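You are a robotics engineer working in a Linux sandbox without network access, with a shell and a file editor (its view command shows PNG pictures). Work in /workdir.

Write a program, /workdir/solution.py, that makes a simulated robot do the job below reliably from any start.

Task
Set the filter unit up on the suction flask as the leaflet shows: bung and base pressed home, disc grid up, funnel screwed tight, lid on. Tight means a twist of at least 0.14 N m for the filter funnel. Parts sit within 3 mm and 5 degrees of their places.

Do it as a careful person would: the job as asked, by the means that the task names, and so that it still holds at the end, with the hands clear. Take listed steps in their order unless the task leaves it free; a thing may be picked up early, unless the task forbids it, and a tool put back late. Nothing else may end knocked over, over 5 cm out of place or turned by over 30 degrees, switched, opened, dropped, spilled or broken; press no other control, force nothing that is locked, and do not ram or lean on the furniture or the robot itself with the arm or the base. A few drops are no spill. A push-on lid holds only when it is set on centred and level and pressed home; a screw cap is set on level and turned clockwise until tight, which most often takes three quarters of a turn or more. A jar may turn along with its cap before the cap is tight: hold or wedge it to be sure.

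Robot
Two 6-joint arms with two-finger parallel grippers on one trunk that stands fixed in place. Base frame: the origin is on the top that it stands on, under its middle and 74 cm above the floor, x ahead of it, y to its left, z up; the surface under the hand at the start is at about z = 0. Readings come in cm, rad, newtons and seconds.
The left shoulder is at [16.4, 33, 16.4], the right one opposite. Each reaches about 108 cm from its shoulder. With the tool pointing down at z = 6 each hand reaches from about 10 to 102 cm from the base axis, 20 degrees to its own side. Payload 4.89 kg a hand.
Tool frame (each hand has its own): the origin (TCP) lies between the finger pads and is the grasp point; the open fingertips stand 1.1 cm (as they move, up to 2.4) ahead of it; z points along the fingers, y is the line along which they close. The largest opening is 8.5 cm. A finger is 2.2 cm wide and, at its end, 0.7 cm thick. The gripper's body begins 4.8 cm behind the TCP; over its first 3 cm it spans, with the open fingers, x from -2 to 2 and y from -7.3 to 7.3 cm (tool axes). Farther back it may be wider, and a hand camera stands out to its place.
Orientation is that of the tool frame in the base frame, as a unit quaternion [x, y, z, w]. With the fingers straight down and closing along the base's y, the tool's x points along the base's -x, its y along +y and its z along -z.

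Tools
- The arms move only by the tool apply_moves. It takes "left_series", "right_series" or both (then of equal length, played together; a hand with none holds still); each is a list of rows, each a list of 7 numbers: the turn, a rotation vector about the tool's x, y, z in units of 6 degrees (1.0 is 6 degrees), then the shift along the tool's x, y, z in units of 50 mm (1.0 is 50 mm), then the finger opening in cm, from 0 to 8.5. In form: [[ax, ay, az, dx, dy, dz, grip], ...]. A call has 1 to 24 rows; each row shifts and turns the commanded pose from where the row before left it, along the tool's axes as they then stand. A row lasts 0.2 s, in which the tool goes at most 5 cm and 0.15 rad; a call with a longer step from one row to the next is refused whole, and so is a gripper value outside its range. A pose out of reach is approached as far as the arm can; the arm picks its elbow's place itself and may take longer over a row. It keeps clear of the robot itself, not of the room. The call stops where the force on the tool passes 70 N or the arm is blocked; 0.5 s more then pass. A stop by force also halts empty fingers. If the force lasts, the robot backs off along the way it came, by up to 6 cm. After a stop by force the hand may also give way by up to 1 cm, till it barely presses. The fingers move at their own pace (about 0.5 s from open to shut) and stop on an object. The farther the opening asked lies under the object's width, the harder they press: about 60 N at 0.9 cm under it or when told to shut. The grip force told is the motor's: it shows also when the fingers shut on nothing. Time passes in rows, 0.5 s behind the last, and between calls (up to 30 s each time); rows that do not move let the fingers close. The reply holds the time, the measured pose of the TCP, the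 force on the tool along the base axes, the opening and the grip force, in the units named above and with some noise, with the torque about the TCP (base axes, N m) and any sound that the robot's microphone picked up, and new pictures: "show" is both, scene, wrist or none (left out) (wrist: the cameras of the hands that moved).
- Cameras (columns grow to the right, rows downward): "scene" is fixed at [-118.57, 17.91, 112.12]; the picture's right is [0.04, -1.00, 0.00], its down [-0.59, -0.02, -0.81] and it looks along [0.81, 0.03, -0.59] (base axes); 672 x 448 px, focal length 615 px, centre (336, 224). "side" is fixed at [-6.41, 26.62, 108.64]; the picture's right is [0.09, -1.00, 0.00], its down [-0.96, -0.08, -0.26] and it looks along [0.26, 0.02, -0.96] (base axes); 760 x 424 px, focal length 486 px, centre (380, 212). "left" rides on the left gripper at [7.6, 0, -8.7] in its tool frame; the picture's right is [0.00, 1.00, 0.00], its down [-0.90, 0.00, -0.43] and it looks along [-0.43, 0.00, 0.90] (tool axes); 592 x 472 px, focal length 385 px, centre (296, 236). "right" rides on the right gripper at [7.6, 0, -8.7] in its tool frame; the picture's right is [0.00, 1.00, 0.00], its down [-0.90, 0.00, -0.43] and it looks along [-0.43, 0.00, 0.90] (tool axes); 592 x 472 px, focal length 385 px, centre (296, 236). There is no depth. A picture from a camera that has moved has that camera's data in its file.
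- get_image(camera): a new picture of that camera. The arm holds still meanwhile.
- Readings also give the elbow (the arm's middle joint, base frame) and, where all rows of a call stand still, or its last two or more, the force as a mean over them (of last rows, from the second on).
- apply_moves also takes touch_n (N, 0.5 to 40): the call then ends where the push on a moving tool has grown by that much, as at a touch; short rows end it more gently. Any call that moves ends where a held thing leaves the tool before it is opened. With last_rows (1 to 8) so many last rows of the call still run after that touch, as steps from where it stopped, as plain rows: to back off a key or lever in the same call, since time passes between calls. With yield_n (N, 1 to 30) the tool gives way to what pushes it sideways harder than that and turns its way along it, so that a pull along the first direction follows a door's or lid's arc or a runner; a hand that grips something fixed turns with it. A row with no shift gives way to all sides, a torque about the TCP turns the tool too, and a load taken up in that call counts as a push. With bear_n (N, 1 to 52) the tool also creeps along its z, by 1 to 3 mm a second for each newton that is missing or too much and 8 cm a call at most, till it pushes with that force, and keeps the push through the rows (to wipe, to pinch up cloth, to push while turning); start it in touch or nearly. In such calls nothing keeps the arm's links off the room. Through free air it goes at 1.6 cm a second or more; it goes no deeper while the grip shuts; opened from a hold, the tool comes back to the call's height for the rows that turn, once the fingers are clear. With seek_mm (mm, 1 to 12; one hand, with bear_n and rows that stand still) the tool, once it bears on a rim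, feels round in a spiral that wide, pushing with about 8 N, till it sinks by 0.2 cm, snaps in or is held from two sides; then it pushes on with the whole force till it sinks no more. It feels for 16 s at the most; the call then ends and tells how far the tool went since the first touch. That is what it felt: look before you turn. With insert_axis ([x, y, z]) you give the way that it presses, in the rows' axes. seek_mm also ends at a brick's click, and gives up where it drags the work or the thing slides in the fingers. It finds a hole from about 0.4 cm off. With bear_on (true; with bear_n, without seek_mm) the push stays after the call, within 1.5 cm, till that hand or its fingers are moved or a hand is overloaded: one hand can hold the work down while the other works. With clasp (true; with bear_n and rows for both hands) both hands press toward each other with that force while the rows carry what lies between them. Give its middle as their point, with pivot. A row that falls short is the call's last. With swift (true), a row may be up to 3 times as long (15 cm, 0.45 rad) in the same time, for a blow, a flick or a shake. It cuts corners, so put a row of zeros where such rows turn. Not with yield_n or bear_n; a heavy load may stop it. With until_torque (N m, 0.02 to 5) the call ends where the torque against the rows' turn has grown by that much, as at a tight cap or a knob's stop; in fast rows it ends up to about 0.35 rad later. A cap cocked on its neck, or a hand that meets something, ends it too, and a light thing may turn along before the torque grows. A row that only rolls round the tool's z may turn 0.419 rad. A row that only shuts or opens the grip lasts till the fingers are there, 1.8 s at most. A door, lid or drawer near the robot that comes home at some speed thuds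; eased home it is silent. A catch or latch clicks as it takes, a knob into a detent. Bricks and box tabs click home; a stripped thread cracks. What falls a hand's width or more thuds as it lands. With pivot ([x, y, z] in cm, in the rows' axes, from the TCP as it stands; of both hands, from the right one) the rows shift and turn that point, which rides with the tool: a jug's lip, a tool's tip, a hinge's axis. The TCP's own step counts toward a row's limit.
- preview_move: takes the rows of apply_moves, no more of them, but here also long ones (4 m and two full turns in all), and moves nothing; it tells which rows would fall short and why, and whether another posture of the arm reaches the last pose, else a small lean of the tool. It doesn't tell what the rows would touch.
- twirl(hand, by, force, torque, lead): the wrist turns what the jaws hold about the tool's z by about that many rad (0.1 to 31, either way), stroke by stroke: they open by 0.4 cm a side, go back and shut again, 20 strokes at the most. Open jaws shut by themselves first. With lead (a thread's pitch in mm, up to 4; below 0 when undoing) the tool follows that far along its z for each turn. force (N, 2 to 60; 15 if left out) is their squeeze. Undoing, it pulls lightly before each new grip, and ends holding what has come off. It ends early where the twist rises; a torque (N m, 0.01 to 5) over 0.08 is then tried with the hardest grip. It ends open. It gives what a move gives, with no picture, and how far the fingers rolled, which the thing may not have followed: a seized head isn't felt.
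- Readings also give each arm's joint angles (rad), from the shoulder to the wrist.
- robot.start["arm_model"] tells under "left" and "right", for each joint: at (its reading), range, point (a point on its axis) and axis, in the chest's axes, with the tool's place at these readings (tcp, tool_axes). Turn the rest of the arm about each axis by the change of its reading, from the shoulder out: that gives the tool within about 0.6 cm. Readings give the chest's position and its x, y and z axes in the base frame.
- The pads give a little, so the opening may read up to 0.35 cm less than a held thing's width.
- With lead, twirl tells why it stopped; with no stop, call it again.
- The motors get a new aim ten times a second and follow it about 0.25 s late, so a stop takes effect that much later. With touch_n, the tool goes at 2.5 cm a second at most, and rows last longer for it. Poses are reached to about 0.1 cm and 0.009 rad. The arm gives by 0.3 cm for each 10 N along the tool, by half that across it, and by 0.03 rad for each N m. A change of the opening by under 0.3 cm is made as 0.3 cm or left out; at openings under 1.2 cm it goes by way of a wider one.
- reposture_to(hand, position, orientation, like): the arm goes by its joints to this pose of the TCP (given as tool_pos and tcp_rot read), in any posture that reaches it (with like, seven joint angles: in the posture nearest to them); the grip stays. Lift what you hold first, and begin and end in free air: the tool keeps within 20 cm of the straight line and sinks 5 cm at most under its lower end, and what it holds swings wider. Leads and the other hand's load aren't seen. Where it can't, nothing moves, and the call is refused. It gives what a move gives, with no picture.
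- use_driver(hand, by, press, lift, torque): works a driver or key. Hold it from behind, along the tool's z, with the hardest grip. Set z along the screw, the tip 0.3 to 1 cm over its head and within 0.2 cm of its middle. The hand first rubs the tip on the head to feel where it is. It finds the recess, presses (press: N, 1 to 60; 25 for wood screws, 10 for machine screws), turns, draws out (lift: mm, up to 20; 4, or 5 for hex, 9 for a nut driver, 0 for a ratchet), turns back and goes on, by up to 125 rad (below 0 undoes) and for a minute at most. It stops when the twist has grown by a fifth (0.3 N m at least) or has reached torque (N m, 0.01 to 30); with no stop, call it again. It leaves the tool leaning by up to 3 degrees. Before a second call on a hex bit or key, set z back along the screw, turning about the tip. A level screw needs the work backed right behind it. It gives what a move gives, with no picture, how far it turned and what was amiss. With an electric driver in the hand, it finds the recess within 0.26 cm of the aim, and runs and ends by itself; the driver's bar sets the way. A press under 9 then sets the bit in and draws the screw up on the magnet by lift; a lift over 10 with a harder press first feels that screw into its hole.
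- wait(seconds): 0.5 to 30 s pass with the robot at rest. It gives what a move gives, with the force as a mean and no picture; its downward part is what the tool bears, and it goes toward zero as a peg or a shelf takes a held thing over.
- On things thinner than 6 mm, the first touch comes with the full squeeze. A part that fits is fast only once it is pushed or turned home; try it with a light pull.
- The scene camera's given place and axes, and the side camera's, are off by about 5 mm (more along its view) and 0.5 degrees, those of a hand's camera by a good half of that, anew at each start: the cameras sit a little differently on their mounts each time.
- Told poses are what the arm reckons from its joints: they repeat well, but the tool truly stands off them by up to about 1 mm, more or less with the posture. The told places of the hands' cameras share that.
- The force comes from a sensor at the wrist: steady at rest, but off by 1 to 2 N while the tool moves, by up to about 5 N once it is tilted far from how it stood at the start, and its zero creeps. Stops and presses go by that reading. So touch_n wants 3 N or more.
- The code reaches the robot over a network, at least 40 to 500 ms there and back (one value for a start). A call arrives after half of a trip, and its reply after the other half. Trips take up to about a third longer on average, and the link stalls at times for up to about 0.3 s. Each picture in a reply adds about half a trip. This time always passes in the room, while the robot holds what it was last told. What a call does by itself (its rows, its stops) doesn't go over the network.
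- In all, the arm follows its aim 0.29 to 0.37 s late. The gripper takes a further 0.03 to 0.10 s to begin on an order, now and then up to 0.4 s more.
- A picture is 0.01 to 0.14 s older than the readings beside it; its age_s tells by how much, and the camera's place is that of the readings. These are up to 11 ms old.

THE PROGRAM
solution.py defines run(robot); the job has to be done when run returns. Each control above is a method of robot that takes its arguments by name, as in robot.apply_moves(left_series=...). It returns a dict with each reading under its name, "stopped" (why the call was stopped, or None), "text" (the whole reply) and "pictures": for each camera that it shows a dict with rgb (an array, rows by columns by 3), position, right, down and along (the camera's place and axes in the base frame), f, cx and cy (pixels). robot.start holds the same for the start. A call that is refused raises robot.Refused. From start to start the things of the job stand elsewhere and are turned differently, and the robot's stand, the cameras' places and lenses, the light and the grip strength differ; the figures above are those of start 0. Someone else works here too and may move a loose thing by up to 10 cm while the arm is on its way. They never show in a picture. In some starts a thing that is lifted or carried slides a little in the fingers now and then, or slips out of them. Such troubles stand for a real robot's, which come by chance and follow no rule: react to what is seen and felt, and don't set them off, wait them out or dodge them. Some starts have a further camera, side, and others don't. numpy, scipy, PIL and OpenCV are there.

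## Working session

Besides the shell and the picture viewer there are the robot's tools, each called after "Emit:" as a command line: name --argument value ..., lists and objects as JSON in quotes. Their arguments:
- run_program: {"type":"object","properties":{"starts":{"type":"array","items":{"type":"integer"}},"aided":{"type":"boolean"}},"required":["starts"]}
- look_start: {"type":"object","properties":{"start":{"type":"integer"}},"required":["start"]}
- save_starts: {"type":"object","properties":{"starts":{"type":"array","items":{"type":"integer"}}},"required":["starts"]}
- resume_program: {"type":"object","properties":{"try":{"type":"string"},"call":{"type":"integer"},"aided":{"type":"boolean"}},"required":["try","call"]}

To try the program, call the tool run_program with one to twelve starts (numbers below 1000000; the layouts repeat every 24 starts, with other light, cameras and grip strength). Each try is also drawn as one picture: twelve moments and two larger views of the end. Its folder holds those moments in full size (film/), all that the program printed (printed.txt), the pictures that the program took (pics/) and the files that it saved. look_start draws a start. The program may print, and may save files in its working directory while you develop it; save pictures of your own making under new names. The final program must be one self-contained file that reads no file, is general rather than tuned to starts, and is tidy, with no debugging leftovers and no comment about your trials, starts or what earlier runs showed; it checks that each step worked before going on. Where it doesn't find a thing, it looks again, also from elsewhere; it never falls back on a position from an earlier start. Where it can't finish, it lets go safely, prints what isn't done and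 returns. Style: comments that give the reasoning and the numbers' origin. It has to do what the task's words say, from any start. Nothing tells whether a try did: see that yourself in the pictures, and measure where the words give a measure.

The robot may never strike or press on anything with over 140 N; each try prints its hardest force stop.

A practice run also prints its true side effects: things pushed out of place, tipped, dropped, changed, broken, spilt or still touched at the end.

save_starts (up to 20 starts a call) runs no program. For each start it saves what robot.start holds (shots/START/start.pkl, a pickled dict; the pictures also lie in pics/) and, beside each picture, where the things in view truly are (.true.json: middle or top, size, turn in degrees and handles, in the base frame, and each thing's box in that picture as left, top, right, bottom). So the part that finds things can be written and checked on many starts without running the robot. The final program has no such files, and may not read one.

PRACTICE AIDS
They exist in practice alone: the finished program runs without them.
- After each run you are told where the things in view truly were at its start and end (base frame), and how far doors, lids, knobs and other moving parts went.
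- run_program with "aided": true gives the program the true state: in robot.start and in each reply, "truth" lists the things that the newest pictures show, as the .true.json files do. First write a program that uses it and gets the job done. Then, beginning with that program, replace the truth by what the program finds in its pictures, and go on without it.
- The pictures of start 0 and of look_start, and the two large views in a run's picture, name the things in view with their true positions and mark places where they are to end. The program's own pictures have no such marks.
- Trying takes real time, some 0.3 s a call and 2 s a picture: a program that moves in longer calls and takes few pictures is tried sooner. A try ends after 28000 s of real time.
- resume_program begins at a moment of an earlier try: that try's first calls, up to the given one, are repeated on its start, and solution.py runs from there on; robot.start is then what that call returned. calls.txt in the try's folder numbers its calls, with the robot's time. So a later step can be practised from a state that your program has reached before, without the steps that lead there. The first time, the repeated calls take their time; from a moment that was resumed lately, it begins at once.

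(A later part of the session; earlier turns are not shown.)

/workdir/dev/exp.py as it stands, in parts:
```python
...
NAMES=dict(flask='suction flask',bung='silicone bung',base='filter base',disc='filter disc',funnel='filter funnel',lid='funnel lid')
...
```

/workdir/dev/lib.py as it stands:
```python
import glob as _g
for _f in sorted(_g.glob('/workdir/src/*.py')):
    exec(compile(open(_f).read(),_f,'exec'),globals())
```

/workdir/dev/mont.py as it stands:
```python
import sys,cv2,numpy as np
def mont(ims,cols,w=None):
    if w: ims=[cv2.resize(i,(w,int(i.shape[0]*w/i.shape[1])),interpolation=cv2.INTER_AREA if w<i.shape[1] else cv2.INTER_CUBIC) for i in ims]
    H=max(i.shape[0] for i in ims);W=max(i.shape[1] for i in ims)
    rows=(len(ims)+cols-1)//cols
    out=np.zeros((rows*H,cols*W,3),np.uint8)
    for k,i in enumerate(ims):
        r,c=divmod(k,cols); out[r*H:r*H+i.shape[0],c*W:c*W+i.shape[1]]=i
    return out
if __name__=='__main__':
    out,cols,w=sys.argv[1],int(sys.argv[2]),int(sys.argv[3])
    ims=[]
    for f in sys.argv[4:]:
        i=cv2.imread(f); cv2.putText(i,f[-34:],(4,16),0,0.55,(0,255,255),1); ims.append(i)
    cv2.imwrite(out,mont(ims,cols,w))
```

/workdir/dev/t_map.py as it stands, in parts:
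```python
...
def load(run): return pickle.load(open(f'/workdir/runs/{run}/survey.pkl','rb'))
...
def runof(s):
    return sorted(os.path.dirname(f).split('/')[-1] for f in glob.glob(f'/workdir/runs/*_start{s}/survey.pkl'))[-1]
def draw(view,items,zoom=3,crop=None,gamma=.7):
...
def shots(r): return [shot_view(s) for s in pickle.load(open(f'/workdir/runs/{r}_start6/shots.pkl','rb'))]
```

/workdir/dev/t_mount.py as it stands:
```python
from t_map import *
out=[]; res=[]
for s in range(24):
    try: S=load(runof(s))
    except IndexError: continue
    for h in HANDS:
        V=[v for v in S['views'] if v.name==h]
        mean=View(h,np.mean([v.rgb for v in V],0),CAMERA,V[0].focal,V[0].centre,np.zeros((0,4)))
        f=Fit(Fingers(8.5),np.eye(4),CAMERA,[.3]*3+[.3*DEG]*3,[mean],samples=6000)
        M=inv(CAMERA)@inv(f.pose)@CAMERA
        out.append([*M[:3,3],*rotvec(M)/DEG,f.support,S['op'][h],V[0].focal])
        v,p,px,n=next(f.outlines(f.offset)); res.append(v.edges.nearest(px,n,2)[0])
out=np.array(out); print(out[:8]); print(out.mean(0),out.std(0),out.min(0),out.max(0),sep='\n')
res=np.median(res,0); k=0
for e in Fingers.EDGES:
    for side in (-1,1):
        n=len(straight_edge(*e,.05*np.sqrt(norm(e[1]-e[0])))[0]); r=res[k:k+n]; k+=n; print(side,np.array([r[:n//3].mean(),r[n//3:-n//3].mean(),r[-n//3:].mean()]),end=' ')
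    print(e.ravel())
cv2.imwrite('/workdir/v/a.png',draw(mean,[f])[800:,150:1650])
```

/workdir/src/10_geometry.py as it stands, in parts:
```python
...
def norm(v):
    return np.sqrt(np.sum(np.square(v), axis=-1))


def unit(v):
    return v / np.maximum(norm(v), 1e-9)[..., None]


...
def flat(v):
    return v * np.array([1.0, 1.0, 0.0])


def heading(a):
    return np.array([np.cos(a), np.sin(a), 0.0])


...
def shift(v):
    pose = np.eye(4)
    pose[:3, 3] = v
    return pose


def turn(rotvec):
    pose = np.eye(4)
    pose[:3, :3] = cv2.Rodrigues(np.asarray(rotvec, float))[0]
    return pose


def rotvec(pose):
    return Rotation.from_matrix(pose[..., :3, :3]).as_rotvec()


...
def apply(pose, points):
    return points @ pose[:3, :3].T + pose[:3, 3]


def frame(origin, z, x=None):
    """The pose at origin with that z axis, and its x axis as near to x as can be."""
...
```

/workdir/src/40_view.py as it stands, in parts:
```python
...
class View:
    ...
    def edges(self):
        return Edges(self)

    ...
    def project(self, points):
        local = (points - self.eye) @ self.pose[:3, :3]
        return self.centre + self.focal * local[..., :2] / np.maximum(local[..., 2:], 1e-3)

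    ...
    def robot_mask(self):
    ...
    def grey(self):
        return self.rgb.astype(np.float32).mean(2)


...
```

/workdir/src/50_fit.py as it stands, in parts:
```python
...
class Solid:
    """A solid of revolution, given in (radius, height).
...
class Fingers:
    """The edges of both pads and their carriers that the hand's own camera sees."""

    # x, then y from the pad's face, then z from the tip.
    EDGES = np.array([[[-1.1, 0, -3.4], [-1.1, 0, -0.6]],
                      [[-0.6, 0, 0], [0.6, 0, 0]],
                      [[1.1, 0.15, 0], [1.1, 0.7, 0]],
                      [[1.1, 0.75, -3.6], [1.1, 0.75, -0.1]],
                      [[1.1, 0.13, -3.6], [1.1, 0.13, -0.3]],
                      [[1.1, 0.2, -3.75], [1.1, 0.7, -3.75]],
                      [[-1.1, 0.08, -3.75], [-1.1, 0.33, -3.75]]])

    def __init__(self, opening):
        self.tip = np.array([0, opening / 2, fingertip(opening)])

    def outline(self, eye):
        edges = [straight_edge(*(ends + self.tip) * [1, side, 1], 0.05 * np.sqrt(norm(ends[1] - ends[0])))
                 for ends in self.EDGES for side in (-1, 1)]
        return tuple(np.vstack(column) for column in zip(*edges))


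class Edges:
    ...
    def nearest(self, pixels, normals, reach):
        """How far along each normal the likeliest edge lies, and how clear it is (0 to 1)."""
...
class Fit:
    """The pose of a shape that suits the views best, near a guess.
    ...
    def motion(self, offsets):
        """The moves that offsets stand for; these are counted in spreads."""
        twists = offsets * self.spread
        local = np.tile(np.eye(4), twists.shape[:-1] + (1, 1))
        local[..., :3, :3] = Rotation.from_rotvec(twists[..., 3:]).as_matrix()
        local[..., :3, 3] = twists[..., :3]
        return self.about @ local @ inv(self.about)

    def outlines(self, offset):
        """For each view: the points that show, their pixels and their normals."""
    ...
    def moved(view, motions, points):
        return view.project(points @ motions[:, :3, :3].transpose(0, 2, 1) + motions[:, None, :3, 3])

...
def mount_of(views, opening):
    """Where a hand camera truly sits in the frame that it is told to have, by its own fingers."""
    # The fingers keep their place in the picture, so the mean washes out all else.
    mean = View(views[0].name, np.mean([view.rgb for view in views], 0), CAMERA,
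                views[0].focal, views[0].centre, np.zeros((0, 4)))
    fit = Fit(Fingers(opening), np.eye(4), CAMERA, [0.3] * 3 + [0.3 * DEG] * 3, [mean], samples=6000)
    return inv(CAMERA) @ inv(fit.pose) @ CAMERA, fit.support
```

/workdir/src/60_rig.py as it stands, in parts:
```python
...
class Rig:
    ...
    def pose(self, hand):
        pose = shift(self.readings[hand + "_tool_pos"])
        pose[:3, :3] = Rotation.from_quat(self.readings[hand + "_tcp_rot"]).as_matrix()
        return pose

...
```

View /workdir/v/a.png

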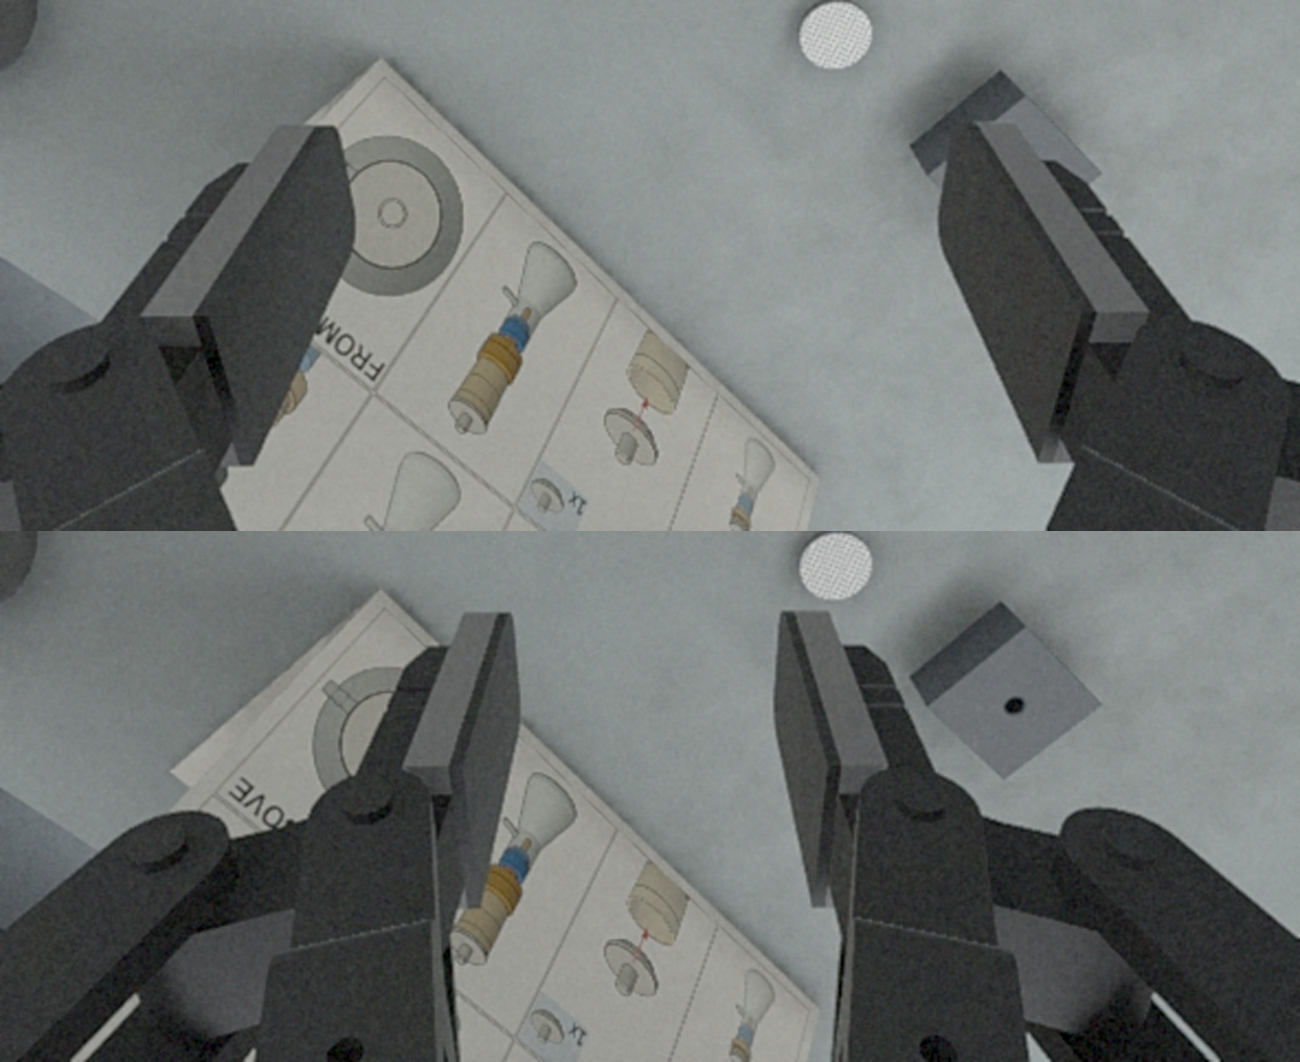

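```bash
cd /workdir/dev && sed -i 's/^res=np.median(res,0)/L=max(map(len,res)); res=np.median([r for r in res if len(r)==L],0)/; s/print(out\[:8\]); //' t_mount.py && python3 t_mount.py
```

```text
[ -0.03  -0.01   0.17  -0.02   0.01   0.01   0.63   8.51 385.4 ]
[0.19 0.19 0.29 0.07 0.11 0.14 0.06 0.01 0.  ]
[ -0.51  -0.5   -0.38  -0.16  -0.26  -0.41   0.43   8.5  385.4 ]
[  0.39   0.33   0.71   0.11   0.23   0.22   0.69   8.53 385.4 ]
-1 [-0.08 -0.1  -0.08] 1 [0.08 0.1  0.1 ] [-1.1  0.  -3.4 -1.1  0.  -0.6]
-1 [0.11 0.11 0.1 ] 1 [-0.11 -0.1  -0.1 ] [-0.6  0.   0.   0.6  0.   0. ]
-1 [0.29 0.01 0.32] 1 [0.09 0.03 0.01] [1.1  0.15 0.   1.1  0.7  0.  ]
-1 [-3.4  -2.3  -1.54] 1 [3.53 2.32 1.75] [ 1.1   0.75 -3.6   1.1   0.75 -0.1 ]
-1 [ 0.14  0.08 -0.07] 1 [-0.15 -0.05  0.12] [ 1.1   0.13 -3.6   1.1   0.13 -0.3 ]
-1 [0.08 0.08 0.34] 1 [-0.08 -0.08 -0.34] [ 1.1   0.2  -3.75  1.1   0.7  -3.75]
-1 [-0.46 -0.48 -0.57] 1 [0.42 0.41 0.43] [-1.1   0.08 -3.75 -1.1   0.33 -3.75]
```

View /workdir/v/a.png

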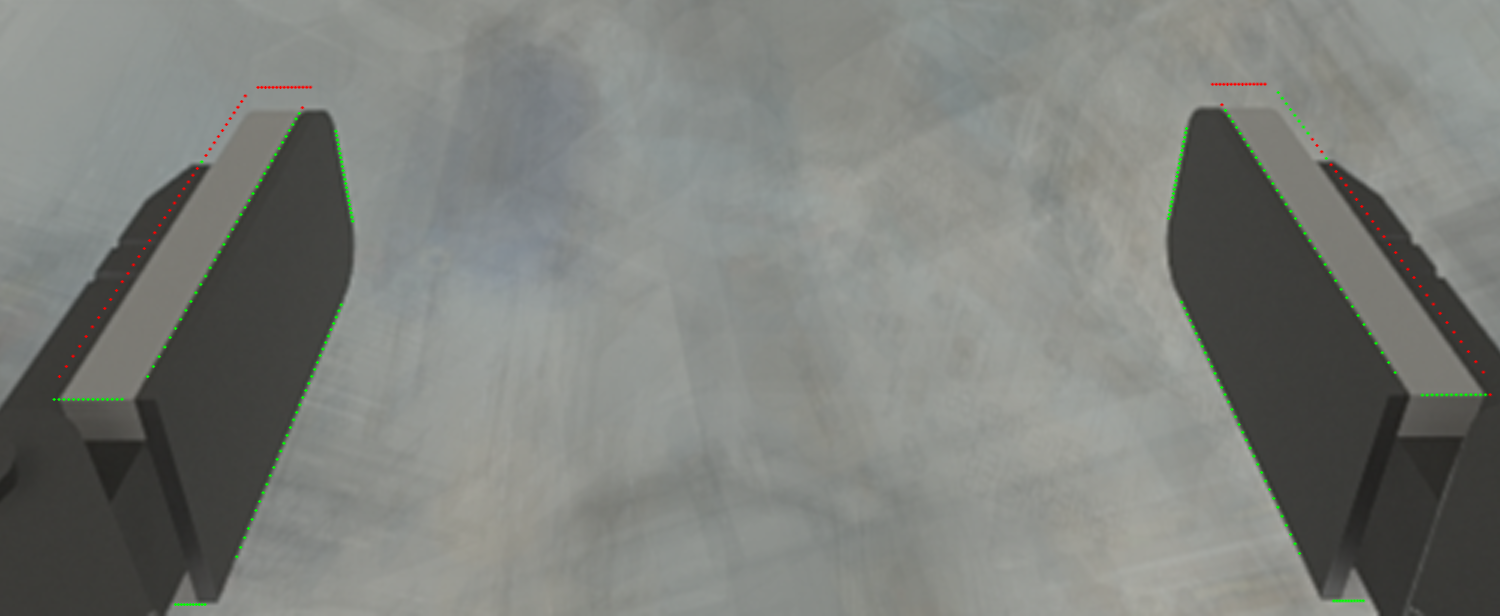

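```bash
cd /workdir && python3 - <<'E'
s=open('src/50_fit.py').read()
s=s.replace("[[1.1, 0.15, 0], [1.1, 0.7, 0]]","[[0.92, 0.1, -0.11], [0.92, 0.6, -0.11]]").replace("[[1.1, 0.75, -3.6], [1.1, 0.75, -0.1]]","[[1.1, 0.655, -3.6], [1.1, 0.655, -1.0]]").replace("[1.1, 0.13, -0.3]","[1.1, 0.13, -0.6]").replace("[1.1, 0.7, -3.75]","[1.1, 0.6, -3.75]").replace("[[-1.1, 0.08, -3.75], [-1.1, 0.33, -3.75]]","[[-1.1, 0.04, -3.75], [-1.1, 0.12, -3.75]]")
open('src/50_fit.py','w').write(s)
E
cd dev && python3 t_mount.py; cat > t_ba2.py <<'E'
from t_map import *
sift=cv2.SIFT_create(1500,contrastThreshold=.015); bf=cv2.BFMatcher()
def matches(V):
    F=[sift.detectAndCompute(v.grey().astype(np.uint8),(~v.robot_mask()).astype(np.uint8)) for v in V]; M=[]
    for i in range(len(V)):
        for j in range(i):
            if F[i][1] is None or F[j][1] is None or len(F[j][1])<3 or norm(V[i].eye-V[j].eye)<3: continue
            for a,b in bf.knnMatch(F[i][1],F[j][1],k=2):
                if a.distance<.7*b.distance and F[i][0][a.queryIdx].size<8: M.append([i,j,*F[i][0][a.queryIdx].pt,*F[j][0][a.trainIdx].pt])
    M=np.array(M); M[:,2:]-=.25; return M
def epi(V,M,P):
    i,j=M[:,0].astype(int),M[:,1].astype(int); o=np.ones((len(M),1))
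    a=unit((P[i,:3,:3]@np.c_[(M[:,2:4]-V[0].centre)/385.4,o][...,None])[...,0]); b=unit((P[j,:3,:3]@np.c_[(M[:,4:6]-V[0].centre)/385.4,o][...,None])[...,0]); t=P[j,:3,3]-P[i,:3,3]
    return 385*np.sum(np.cross(a,b)*t,1)/np.sqrt(norm(np.cross(a,t))**2+norm(np.cross(b,t))**2)
def tw(x): return shift(x[:3])@turn(x[3:]*DEG)
if __name__=='__main__':
  D=[]
  for s in map(int,sys.argv[1:]):
    S=load(runof(s)); V=[v for v in S['views'] if v.name in HANDS]; M=matches(V)
    P=lambda x:np.array([v.told@tw(x[:6] if v.name=='left' else x[6:]) for v in V])
    x=np.zeros(12)
    for th in (8,2,1.2):
        M=M[abs(epi(V,M,P(x)))<th]; r0=np.median(abs(epi(V,M,P(x*0))))
        x=least_squares(lambda x:np.r_[epi(V,M,P(x)),x],x,loss='cauchy',f_scale=.5).x
    fm=np.concatenate([np.r_[m[:3,3],rotvec(m)/DEG] for h in HANDS for m in [mount_of([v for v in V if v.name==h],8.5)[0]]])
    print(s,len(M),'%.2f %.2f %.2f'%(r0,np.median(abs(epi(V,M,P(fm)))),np.median(abs(epi(V,M,P(x))))));print('  ba',x,'\n  fi',fm)
    D+=[(fm-x)[:6],(fm-x)[6:]]
  print(np.mean(D,0),np.std(D,0))
E
python3 t_ba2.py 0 1 2 3 4 5 6 7
```

```text
[ -0.02   0.01   0.16   0.06  -0.     0.01   0.96   8.51 385.4 ]
[0.19 0.2  0.32 0.09 0.11 0.16 0.02 0.01 0.  ]
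[ -0.51  -0.5   -0.64  -0.19  -0.28  -0.39   0.91   8.5  385.4 ]
[  0.38   0.34   0.85   0.23   0.3    0.37   0.98   8.53 385.4 ]
-1 [0.01 0.01 0.04] 1 [-0.03 -0.03 -0.05] [-1.1  0.  -3.4 -1.1  0.  -0.6]
-1 [0.09 0.09 0.09] 1 [-0.09 -0.09 -0.08] [-0.6  0.   0.   0.6  0.   0. ]
-1 [0.16 0.25 0.08] 1 [-0.16 -0.22 -0.08] [ 0.92  0.1  -0.11  0.92  0.6  -0.11]
-1 [-0.29 -0.24 -0.19] 1 [0.27 0.23 0.14] [ 1.1   0.66 -3.6   1.1   0.66 -1.  ]
-1 [0.31 0.25 0.19] 1 [-0.28 -0.21 -0.18] [ 1.1   0.13 -3.6   1.1   0.13 -0.6 ]
-1 [-0.07 -0.05 -0.01] 1 [ 0.04  0.02 -0.01] [ 1.1   0.2  -3.75  1.1   0.6  -3.75]
-1 [-0.95 -0.92 -0.92] 1 [0.77 0.76 0.8 ] [-1.1   0.04 -3.75 -1.1   0.12 -3.75]
0 6352 0.32 0.24 0.18
  ba [-0.24  0.36  0.62  0.03  0.22 -0.25  0.    0.02  0.14 -0.18  0.26  0.02] 
  fi [-0.23  0.29  0.68 -0.01 -0.01 -0.12  0.13  0.15  0.12  0.06  0.09  0.02]
1 4256 0.35 0.23 0.17
  ba [-0.33  0.42  0.07 -0.07  0.17  0.12 -0.06 -0.05  0.68 -0.24 -0.09  0.2 ] 
  fi [-0.25  0.33  0.03  0.    0.02  0.13 -0.07  0.03  0.73  0.02 -0.04  0.16]
2 5705 0.28 0.21 0.17
  ba [ 0.05 -0.06 -0.39 -0.17 -0.12  0.06 -0.22 -0.41 -0.18  0.03  0.38  0.16] 
  fi [ 0.03 -0.05 -0.32  0.02 -0.06 -0.05 -0.12 -0.37 -0.17  0.22  0.18  0.21]
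3 4997 0.33 0.18 0.13
  ba [-0.47 -0.18 -0.17 -0.07  0.34 -0.23 -0.02  0.19 -0.74 -0.13  0.05  0.17] 
  fi [-0.32 -0.2  -0.11  0.03 -0.02 -0.11 -0.01  0.21 -0.64 -0.04  0.04  0.1 ]
4 6987 0.35 0.20 0.17
  ba [-0.2   0.23  0.2  -0.09  0.24  0.36 -0.04 -0.02  0.51 -0.16  0.04  0.01] 
  fi [-0.15  0.3   0.18  0.04  0.13  0.37  0.03  0.17  0.54 -0.07  0.02  0.13]
5 5907 0.32 0.28 0.15
  ba [ 0.16 -0.07 -0.43 -0.18 -0.06  0.15 -0.31 -0.04  0.72 -0.17 -0.18  0.27] 
  fi [ 0.08 -0.01 -0.39  0.11  0.05  0.11 -0.31 -0.01  0.7   0.02 -0.1   0.16]
6 6022 0.42 0.26 0.19
  ba [-0.12  0.35 -0.2  -0.35  0.09  0.33  0.1   0.45 -0.06 -0.04 -0.12  0.28] 
  fi [-0.02  0.34 -0.16 -0.19  0.06  0.22  0.05  0.33  0.04 -0.02  0.02  0.2 ]
7 7801 0.45 0.20 0.15
  ba [-0.18 -0.02  0.23  0.25 -0.33 -0.44  0.21 -0.05  0.07  0.08  0.45 -0.17] 
  fi [-0.21 -0.05  0.24  0.23 -0.28 -0.39  0.22 -0.15  0.09  0.11  0.3  -0.04]
[ 0.03  0.01  0.03  0.12 -0.06  0.  ] [0.06 0.08 0.04 0.09 0.14 0.08]
```

```bash
cd /workdir && python3 - <<'E'
s=open('src/50_fit.py').read()
s=s.replace(''',
                      [[-1.1, 0.04, -3.75], [-1.1, 0.12, -3.75]]])''',"])").replace("0.655","0.65").replace("0.13,","0.135,")
open('src/50_fit.py','w').write(s)
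E
cat > src/52_parts.py <<'E'
# ---------------------------------------------------------------------------
# The parts, as measured in close-up pictures. Each stands as it is assembled,
# with its foot at height 0.
# ---------------------------------------------------------------------------

def walls_of(profile):
    return [(a, b) for a, b in zip(profile, profile[1:]) if b[1] - a[1] > 0.25]


def opaque(profile, rims):
    return Solid(rims, walls_of(profile), [profile])


SOLIDS = {
    "flask": Solid([(2.15, 11.0), (1.7, 11.0), (2.15, 10.5), (4.3, 0.3)],
                   [((4.3, 0.6), (2.0, 7.0)), ((2.0, 7.0), (2.0, 10.5))], []),
    "bung": opaque([(0.48, 0), (1.55, 0), (1.7, 1.3), (2.1, 1.3), (2.1, 2.7), (0.65, 2.7), (0.48, 2.4)],
                   [(1.55, 0), (2.1, 1.3), (2.1, 2.7), (0.65, 2.7), (0.48, 0)]),
    "base": opaque([(0, 0), (0.35, 0), (0.47, 0.24), (0.47, 4.6), (1.08, 4.6), (1.08, 5.2), (2.8, 5.8),
                    (2.8, 7.0), (2.45, 7.0), (2.45, 8.2), (2.15, 8.2), (2.15, 7.8), (0, 7.8)],
                   [(0.35, 0), (1.08, 4.6), (2.8, 5.8), (2.8, 7.0), (2.45, 8.2), (2.15, 8.2)]),
    "disc": opaque([(0, 0), (2.05, 0), (2.05, 0.9), (0, 0.9)], [(2.05, 0), (2.05, 0.9)]),
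    "funnel": Solid([(2.9, 0), (2.55, 0), (2.9, 2.0), (2.7, 7.8), (2.55, 7.8)],
                    [((2.9, 0), (2.9, 2.0)), ((2.45, 2.45), (2.7, 7.8))],
                    [[(2.55, 0), (2.9, 0), (2.9, 2.0), (2.45, 2.45), (2.2, 2.45), (2.55, 1.6)]]),
    "lid": opaque([(0, 0), (2.2, 0), (2.4, 0.65), (2.85, 0.65), (2.85, 1.05), (0.8, 1.05), (0.8, 2.6), (0, 2.6)],
                  [(2.2, 0), (2.85, 0.65), (2.85, 1.05), (0.8, 2.6)]),
}
E
cat > dev/t_models.py <<'E'
from t_map import *
S=load(runof(6)); MOUNT={h:mount_of([v for v in S['views'] if v.name==h],8.5)[0] for h in HANDS}
def sh(r):
    V=shots(r)
    for v in V: v.pose=v.told@MOUNT[v.name]
    return V
def true_pose(k,T):
    t=T[NAMES[k]]; ax=heading(t['yaw']*DEG)*(1 if k=='funnel' else -1) if t['tilt']>45 else Z
    c=np.array(t['centre'])-ax*t['size'][2]/2
    if k=='flask': c-=.25*heading(t['yaw']*DEG)
    if t['tilt']<45: c[2]=t['foot_top_z'][0]
    return frame(c,ax)
if __name__=='__main__':
    ims=[]
    for v in sh('006'):
        P=true_pose(v.tag,v.T); t=time.time()
        f=Fit(SOLIDS[v.tag],P,shift(v.T[NAMES[v.tag]]['centre']),[.3,.3,.1,0,0,.1*(P[2,2]<.5)],[v])
        print(v.tag,f.pose[:3,3]-P[:3,3],'%.2f %d %.2f'%(f.support,f.count,time.time()-t))
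        ims.append(cv2.resize(draw(v,[f],4,8),(400,400),interpolation=cv2.INTER_AREA))
    cv2.imwrite('/workdir/v/a.png',mont(ims[:8]+ims[9:],4))
E
cd dev && python3 t_models.py
```

```text
bung [ 0.02  0.2  -0.01] 0.82 145 0.13
bung [ 0.05  0.18 -0.05] 0.90 86 0.11
lid [ 0.12  0.03 -0.22] 0.66 176 0.14
lid [ 0.01  0.06 -0.14] 0.84 137 0.13
disc [-0.06  0.06 -0.06] 0.83 91 0.09
disc [-0.01  0.13 -0.01] 0.68 79 0.08
flask [ 0.03 -0.04 -0.02] 0.23 299 0.16
flask [-0.11  0.36  0.05] 0.22 299 0.16
flask [-0.14  0.09  0.03] 0.36 217 0.13
base [ 0.02  0.31 -0.02] 0.46 247 0.18
base [-0.03  0.2  -0.07] 0.57 197 0.14
funnel [0.08 0.07 0.05] 0.48 293 0.20
funnel [ 0.14  0.1  -0.08] 0.56 340 0.20
```

View /workdir/v/a.png

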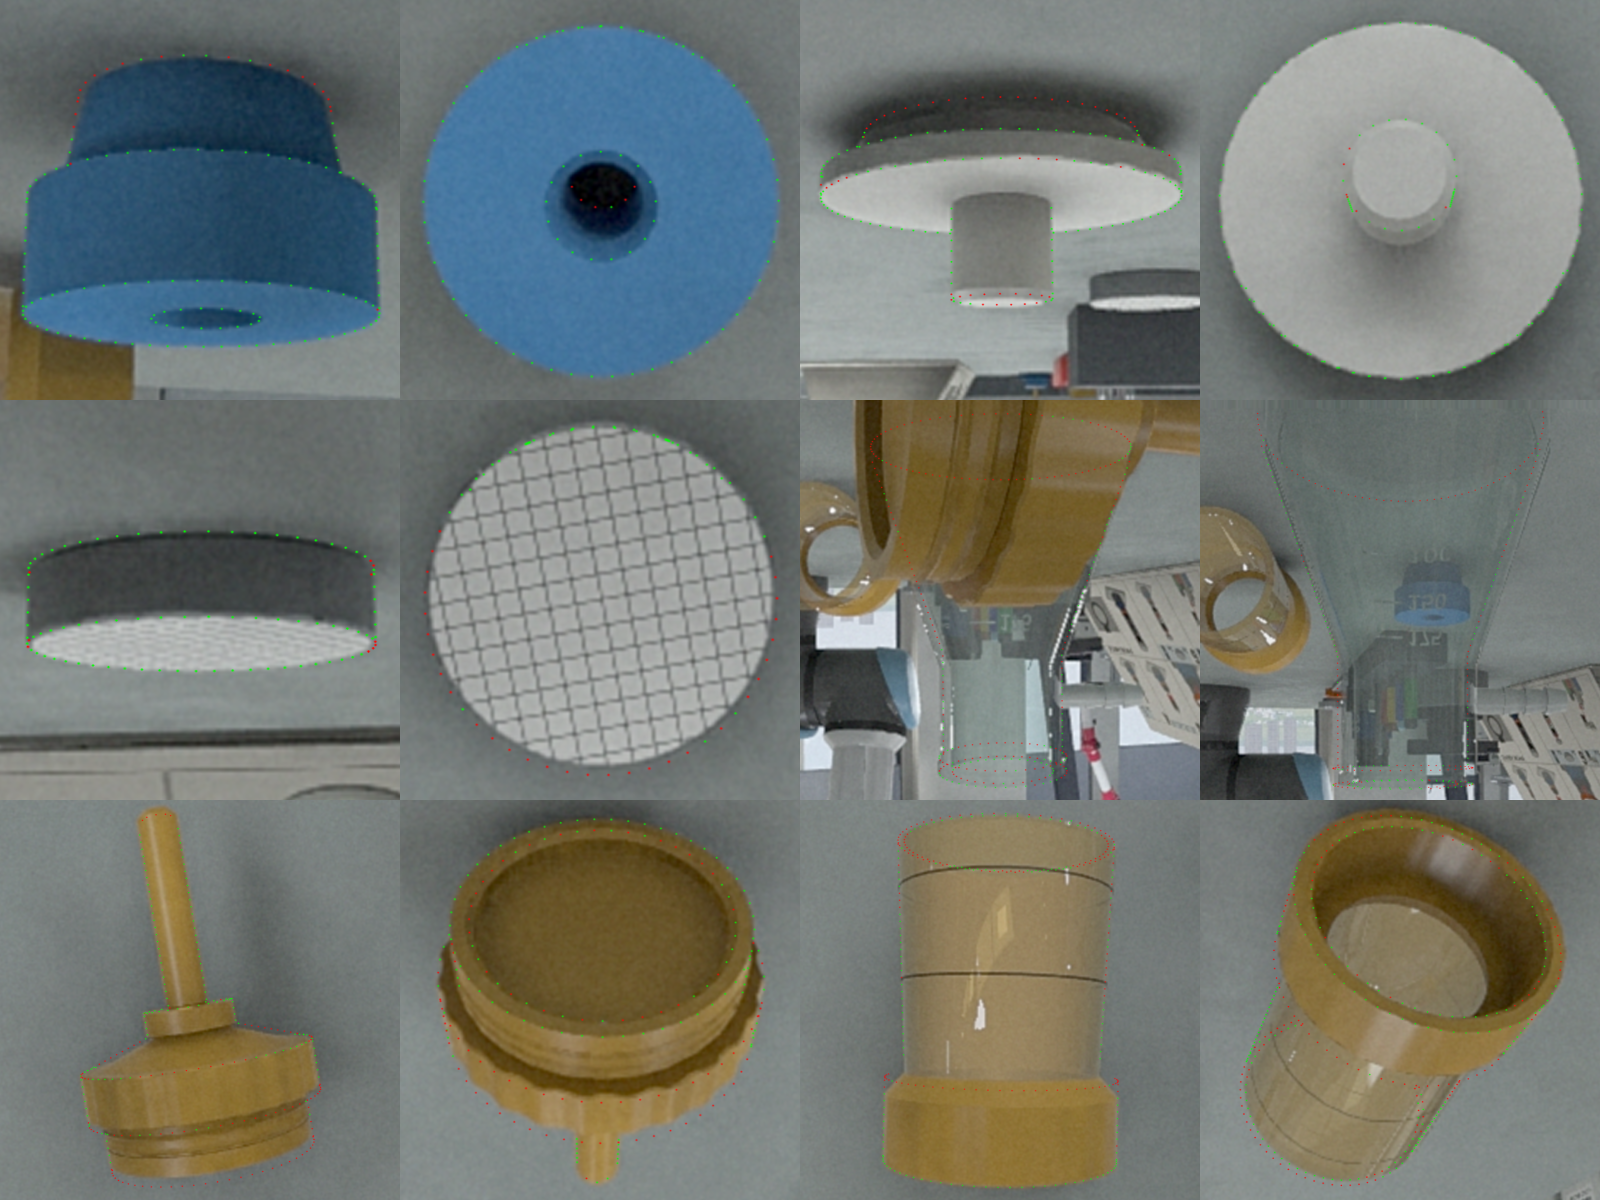

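```bash
cd /workdir/dev && cat > t_refine.py <<'E'
from t_models import *
def refine_model(sol,fits,fixed=(),its=5,verbose=True):
    """joint linear correction of rims (dr,dz) and walls (dr0,dr1) and the per-view poses"""
    for it in range(its):
        nf=len(sol.rims)+len(sol.walls); N=2*nf+6*len(fits); A=np.zeros((N,N)); b=np.zeros(N); stat=np.zeros((nf,3)); reach=[3,2.5,2,1.5,1.2,1][min(it,5)]
        for i,f in enumerate(fits):
            sl=np.arange(2*nf+6*i,2*nf+6*i+6); A[sl,sl]+=1; b[sl]-=f.offset
            nud=f.motion(f.offset+.01*np.eye(6))@inv(f.motion(f.offset)); P=f.motion(f.offset)@f.guess
            for k in range(nf):
                one=copy.copy(sol); rim=k<len(sol.rims)
                one.rims=sol.rims[k:k+1] if rim else np.array([[.001,500.]]); one.walls=[] if rim else sol.walls[k-len(sol.rims)][None]
                f.shape=one
                for v,p,px,n in f.outlines(f.offset):
                    loc=apply(inv(P),p); ok=loc[:,2]<400; p,px,n,loc=p[ok],px[ok],n[ok],loc[ok]
                    if not len(p): continue
                    out=unit(flat(loc))@P[:3,:3].T
                    jr=np.sum((v.project(p+.01*out)-px)*n,1)/.01; jz=np.sum((v.project(p+.01*P[:3,2])-px)*n,1)/.01
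                    if not rim: w=one.walls[0]; t=(loc[:,2]-w[0,1])/(w[1,1]-w[0,1]); jr,jz=jr*(1-t),jr*t
                    J=np.vstack([jr,jz,np.sum((f.moved(v,nud,p)-px)*n,2)/.01]); m,c=v.edges.nearest(px,n,reach); w=c**2/(1+(m/(.7*reach))**2)**2/4
                    idx=np.r_[2*k,2*k+1,sl]; A[np.ix_(idx,idx)]+=J*w@J.T; b[idx]+=J@(w*m); stat[k]+=[len(m),np.sum(c*(abs(m)<1)),np.sum(c)]
            f.shape=sol
        d=np.arange(2*nf); A[d,d]+=1/.1**2
        for k in fixed: A[k,k]+=1e8
        x=np.linalg.solve(A,b); dx=x[:2*nf].reshape(-1,2)
        sol.rims+=dx[:len(sol.rims)]; sol.walls[:,:,0]+=dx[len(sol.rims):]
        for i,f in enumerate(fits): f.offset=f.offset+x[2*nf+6*i:2*nf+6*i+6]
    if verbose:
        with np.printoptions(precision=3):
            for e,s in zip([*sol.rims,*sol.walls],stat): print('  ',e.ravel(),int(s[0]),'%.2f %.2f'%(s[1]/max(1,s[0]),s[2]/max(1,s[0])))
        o=np.array([f.offset*f.spread for f in fits])[:,:3]; ray=np.array([unit(f.about[:3,3]-f.views[0].eye)@f.about[:3,:3] for f in fits])
        print('  mean offset',o.mean(0),'sd',o.std(0),'along ray %.3f'%np.mean(np.sum(o*ray,1)))
if __name__=='__main__':
    V=sh('006')+sh('007')+sh('008')[:9]+sh('009')[2:6]+sh('010')[5:]; ims=[]
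    for k,fixed in dict(flask=[1],bung=[4,5],base=[9],disc=[0,3],funnel=[0,1],lid=[4,5]).items():
        fits=[]
        for i,v in enumerate(V):
            t=v.T[NAMES[k]]
            if (t['tilt']>3 and i>12) or norm(t['centre']-v.eye)>30 or (k=='flask' and i in(6,7)): continue
            P=true_pose(k,v.T); others=[(SOLIDS[o],true_pose(o,v.T)) for o in NAMES if o!=k]
            f=Fit(SOLIDS[k],P,shift(t['centre']),[.15,.15,.1,.01,.01,.05*(P[2,2]<.5)],[v],others)
            if f.count>60 and f.support>.2: fits.append(f)
        print(k,len(fits)); refine_model(SOLIDS[k],fits,fixed)
        if k in('flask','funnel','base'): ims+=[cv2.resize(draw(f.views[0],[f],2 if k!='base' else 3,8),(400,400),interpolation=cv2.INTER_AREA) for f in sorted(fits,key=lambda f:-f.count*f.support)[:4]]
    cv2.imwrite('/workdir/v/a.png',mont(ims,4))
E
python3 t_refine.py
```

```text
flask 16
   [ 2.104 11.   ] 151 0.41 0.72
   [ 1.669 11.181] 43 0.39 0.69
   [ 2.096 10.63 ] 213 0.39 0.61
   [4.347 0.501] 813 0.51 0.64
   [4.343 0.6   2.159 7.   ] 524 0.73 0.87
   [ 2.041  7.     1.994 10.5  ] 295 0.51 0.79
  mean offset [-0.04  0.12  0.01] sd [0.09 0.06 0.03] along ray 0.009
bung 12
   [1.523 0.03 ] 0 0.00 0.00
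   [2.095 1.298] 269 0.87 0.89
   [2.1 2.7] 533 0.78 0.83
   [0.663 2.71 ] 163 0.88 0.92
   [0.525 0.005] 0 0.00 0.00
   [1.474 0.    1.762 1.3  ] 14 0.94 0.94
   [2.097 1.3   2.093 2.7  ] 173 0.89 0.95
  mean offset [-0.05  0.14 -0.03] sd [0.05 0.05 0.05] along ray 0.024
base 13
   [0.341 0.037] 31 0.52 0.74
   [1.043 4.637] 0 0.00 0.00
   [2.739 5.821] 106 0.42 0.63
   [2.738 7.093] 381 0.62 0.83
   [2.437 8.2  ] 450 0.72 0.82
   [2.194 8.218] 352 0.76 0.87
   [0.484 0.24  0.485 4.6  ] 233 0.93 0.94
   [1.093 4.6   1.108 5.2  ] 31 0.63 0.75
   [1.016 5.2   2.658 5.8  ] 37 0.14 0.47
   [2.75  5.8   2.769 7.   ] 0 0.00 0.00
   [2.46  7.    2.452 8.2  ] 130 0.69 0.86
  mean offset [ 0.    0.12 -0.01] sd [0.04 0.05 0.06] along ray -0.013
disc 9
   [2.05  0.032] 171 0.63 0.88
   [1.991 0.9  ] 429 0.85 0.91
   [2.026 0.    1.986 0.9  ] 25 0.40 0.87
  mean offset [-0.06  0.06 -0.02] sd [0.1  0.11 0.05] along ray 0.021
funnel 14
   [2.9 0. ] 343 0.63 0.90
   [2.53 0.08] 132 0.54 0.73
   [2.885 1.826] 385 0.52 0.70
   [2.72  7.817] 677 0.68 0.82
   [2.665 7.834] 649 0.34 0.75
   [2.859 0.    2.874 2.   ] 72 0.80 0.91
   [2.423 2.45  2.729 7.8  ] 677 0.73 0.87
  mean offset [0.   0.16 0.02] sd [0.06 0.06 0.07] along ray 0.013
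lid 10
   [2.165 0.08 ] 0 0.00 0.00
   [2.838 0.689] 247 0.85 0.93
   [2.85 1.05] 467 0.89 0.96
   [0.761 2.642] 161 0.34 0.74
   [2.197 0.    2.393 0.65 ] 9 0.56 0.79
   [2.835 0.65  2.846 1.05 ] 38 0.91 0.93
   [0.791 1.05  0.802 2.6  ] 131 0.68 0.76
  mean offset [-0.01  0.12 -0.09] sd [0.07 0.06 0.05] along ray 0.010
```

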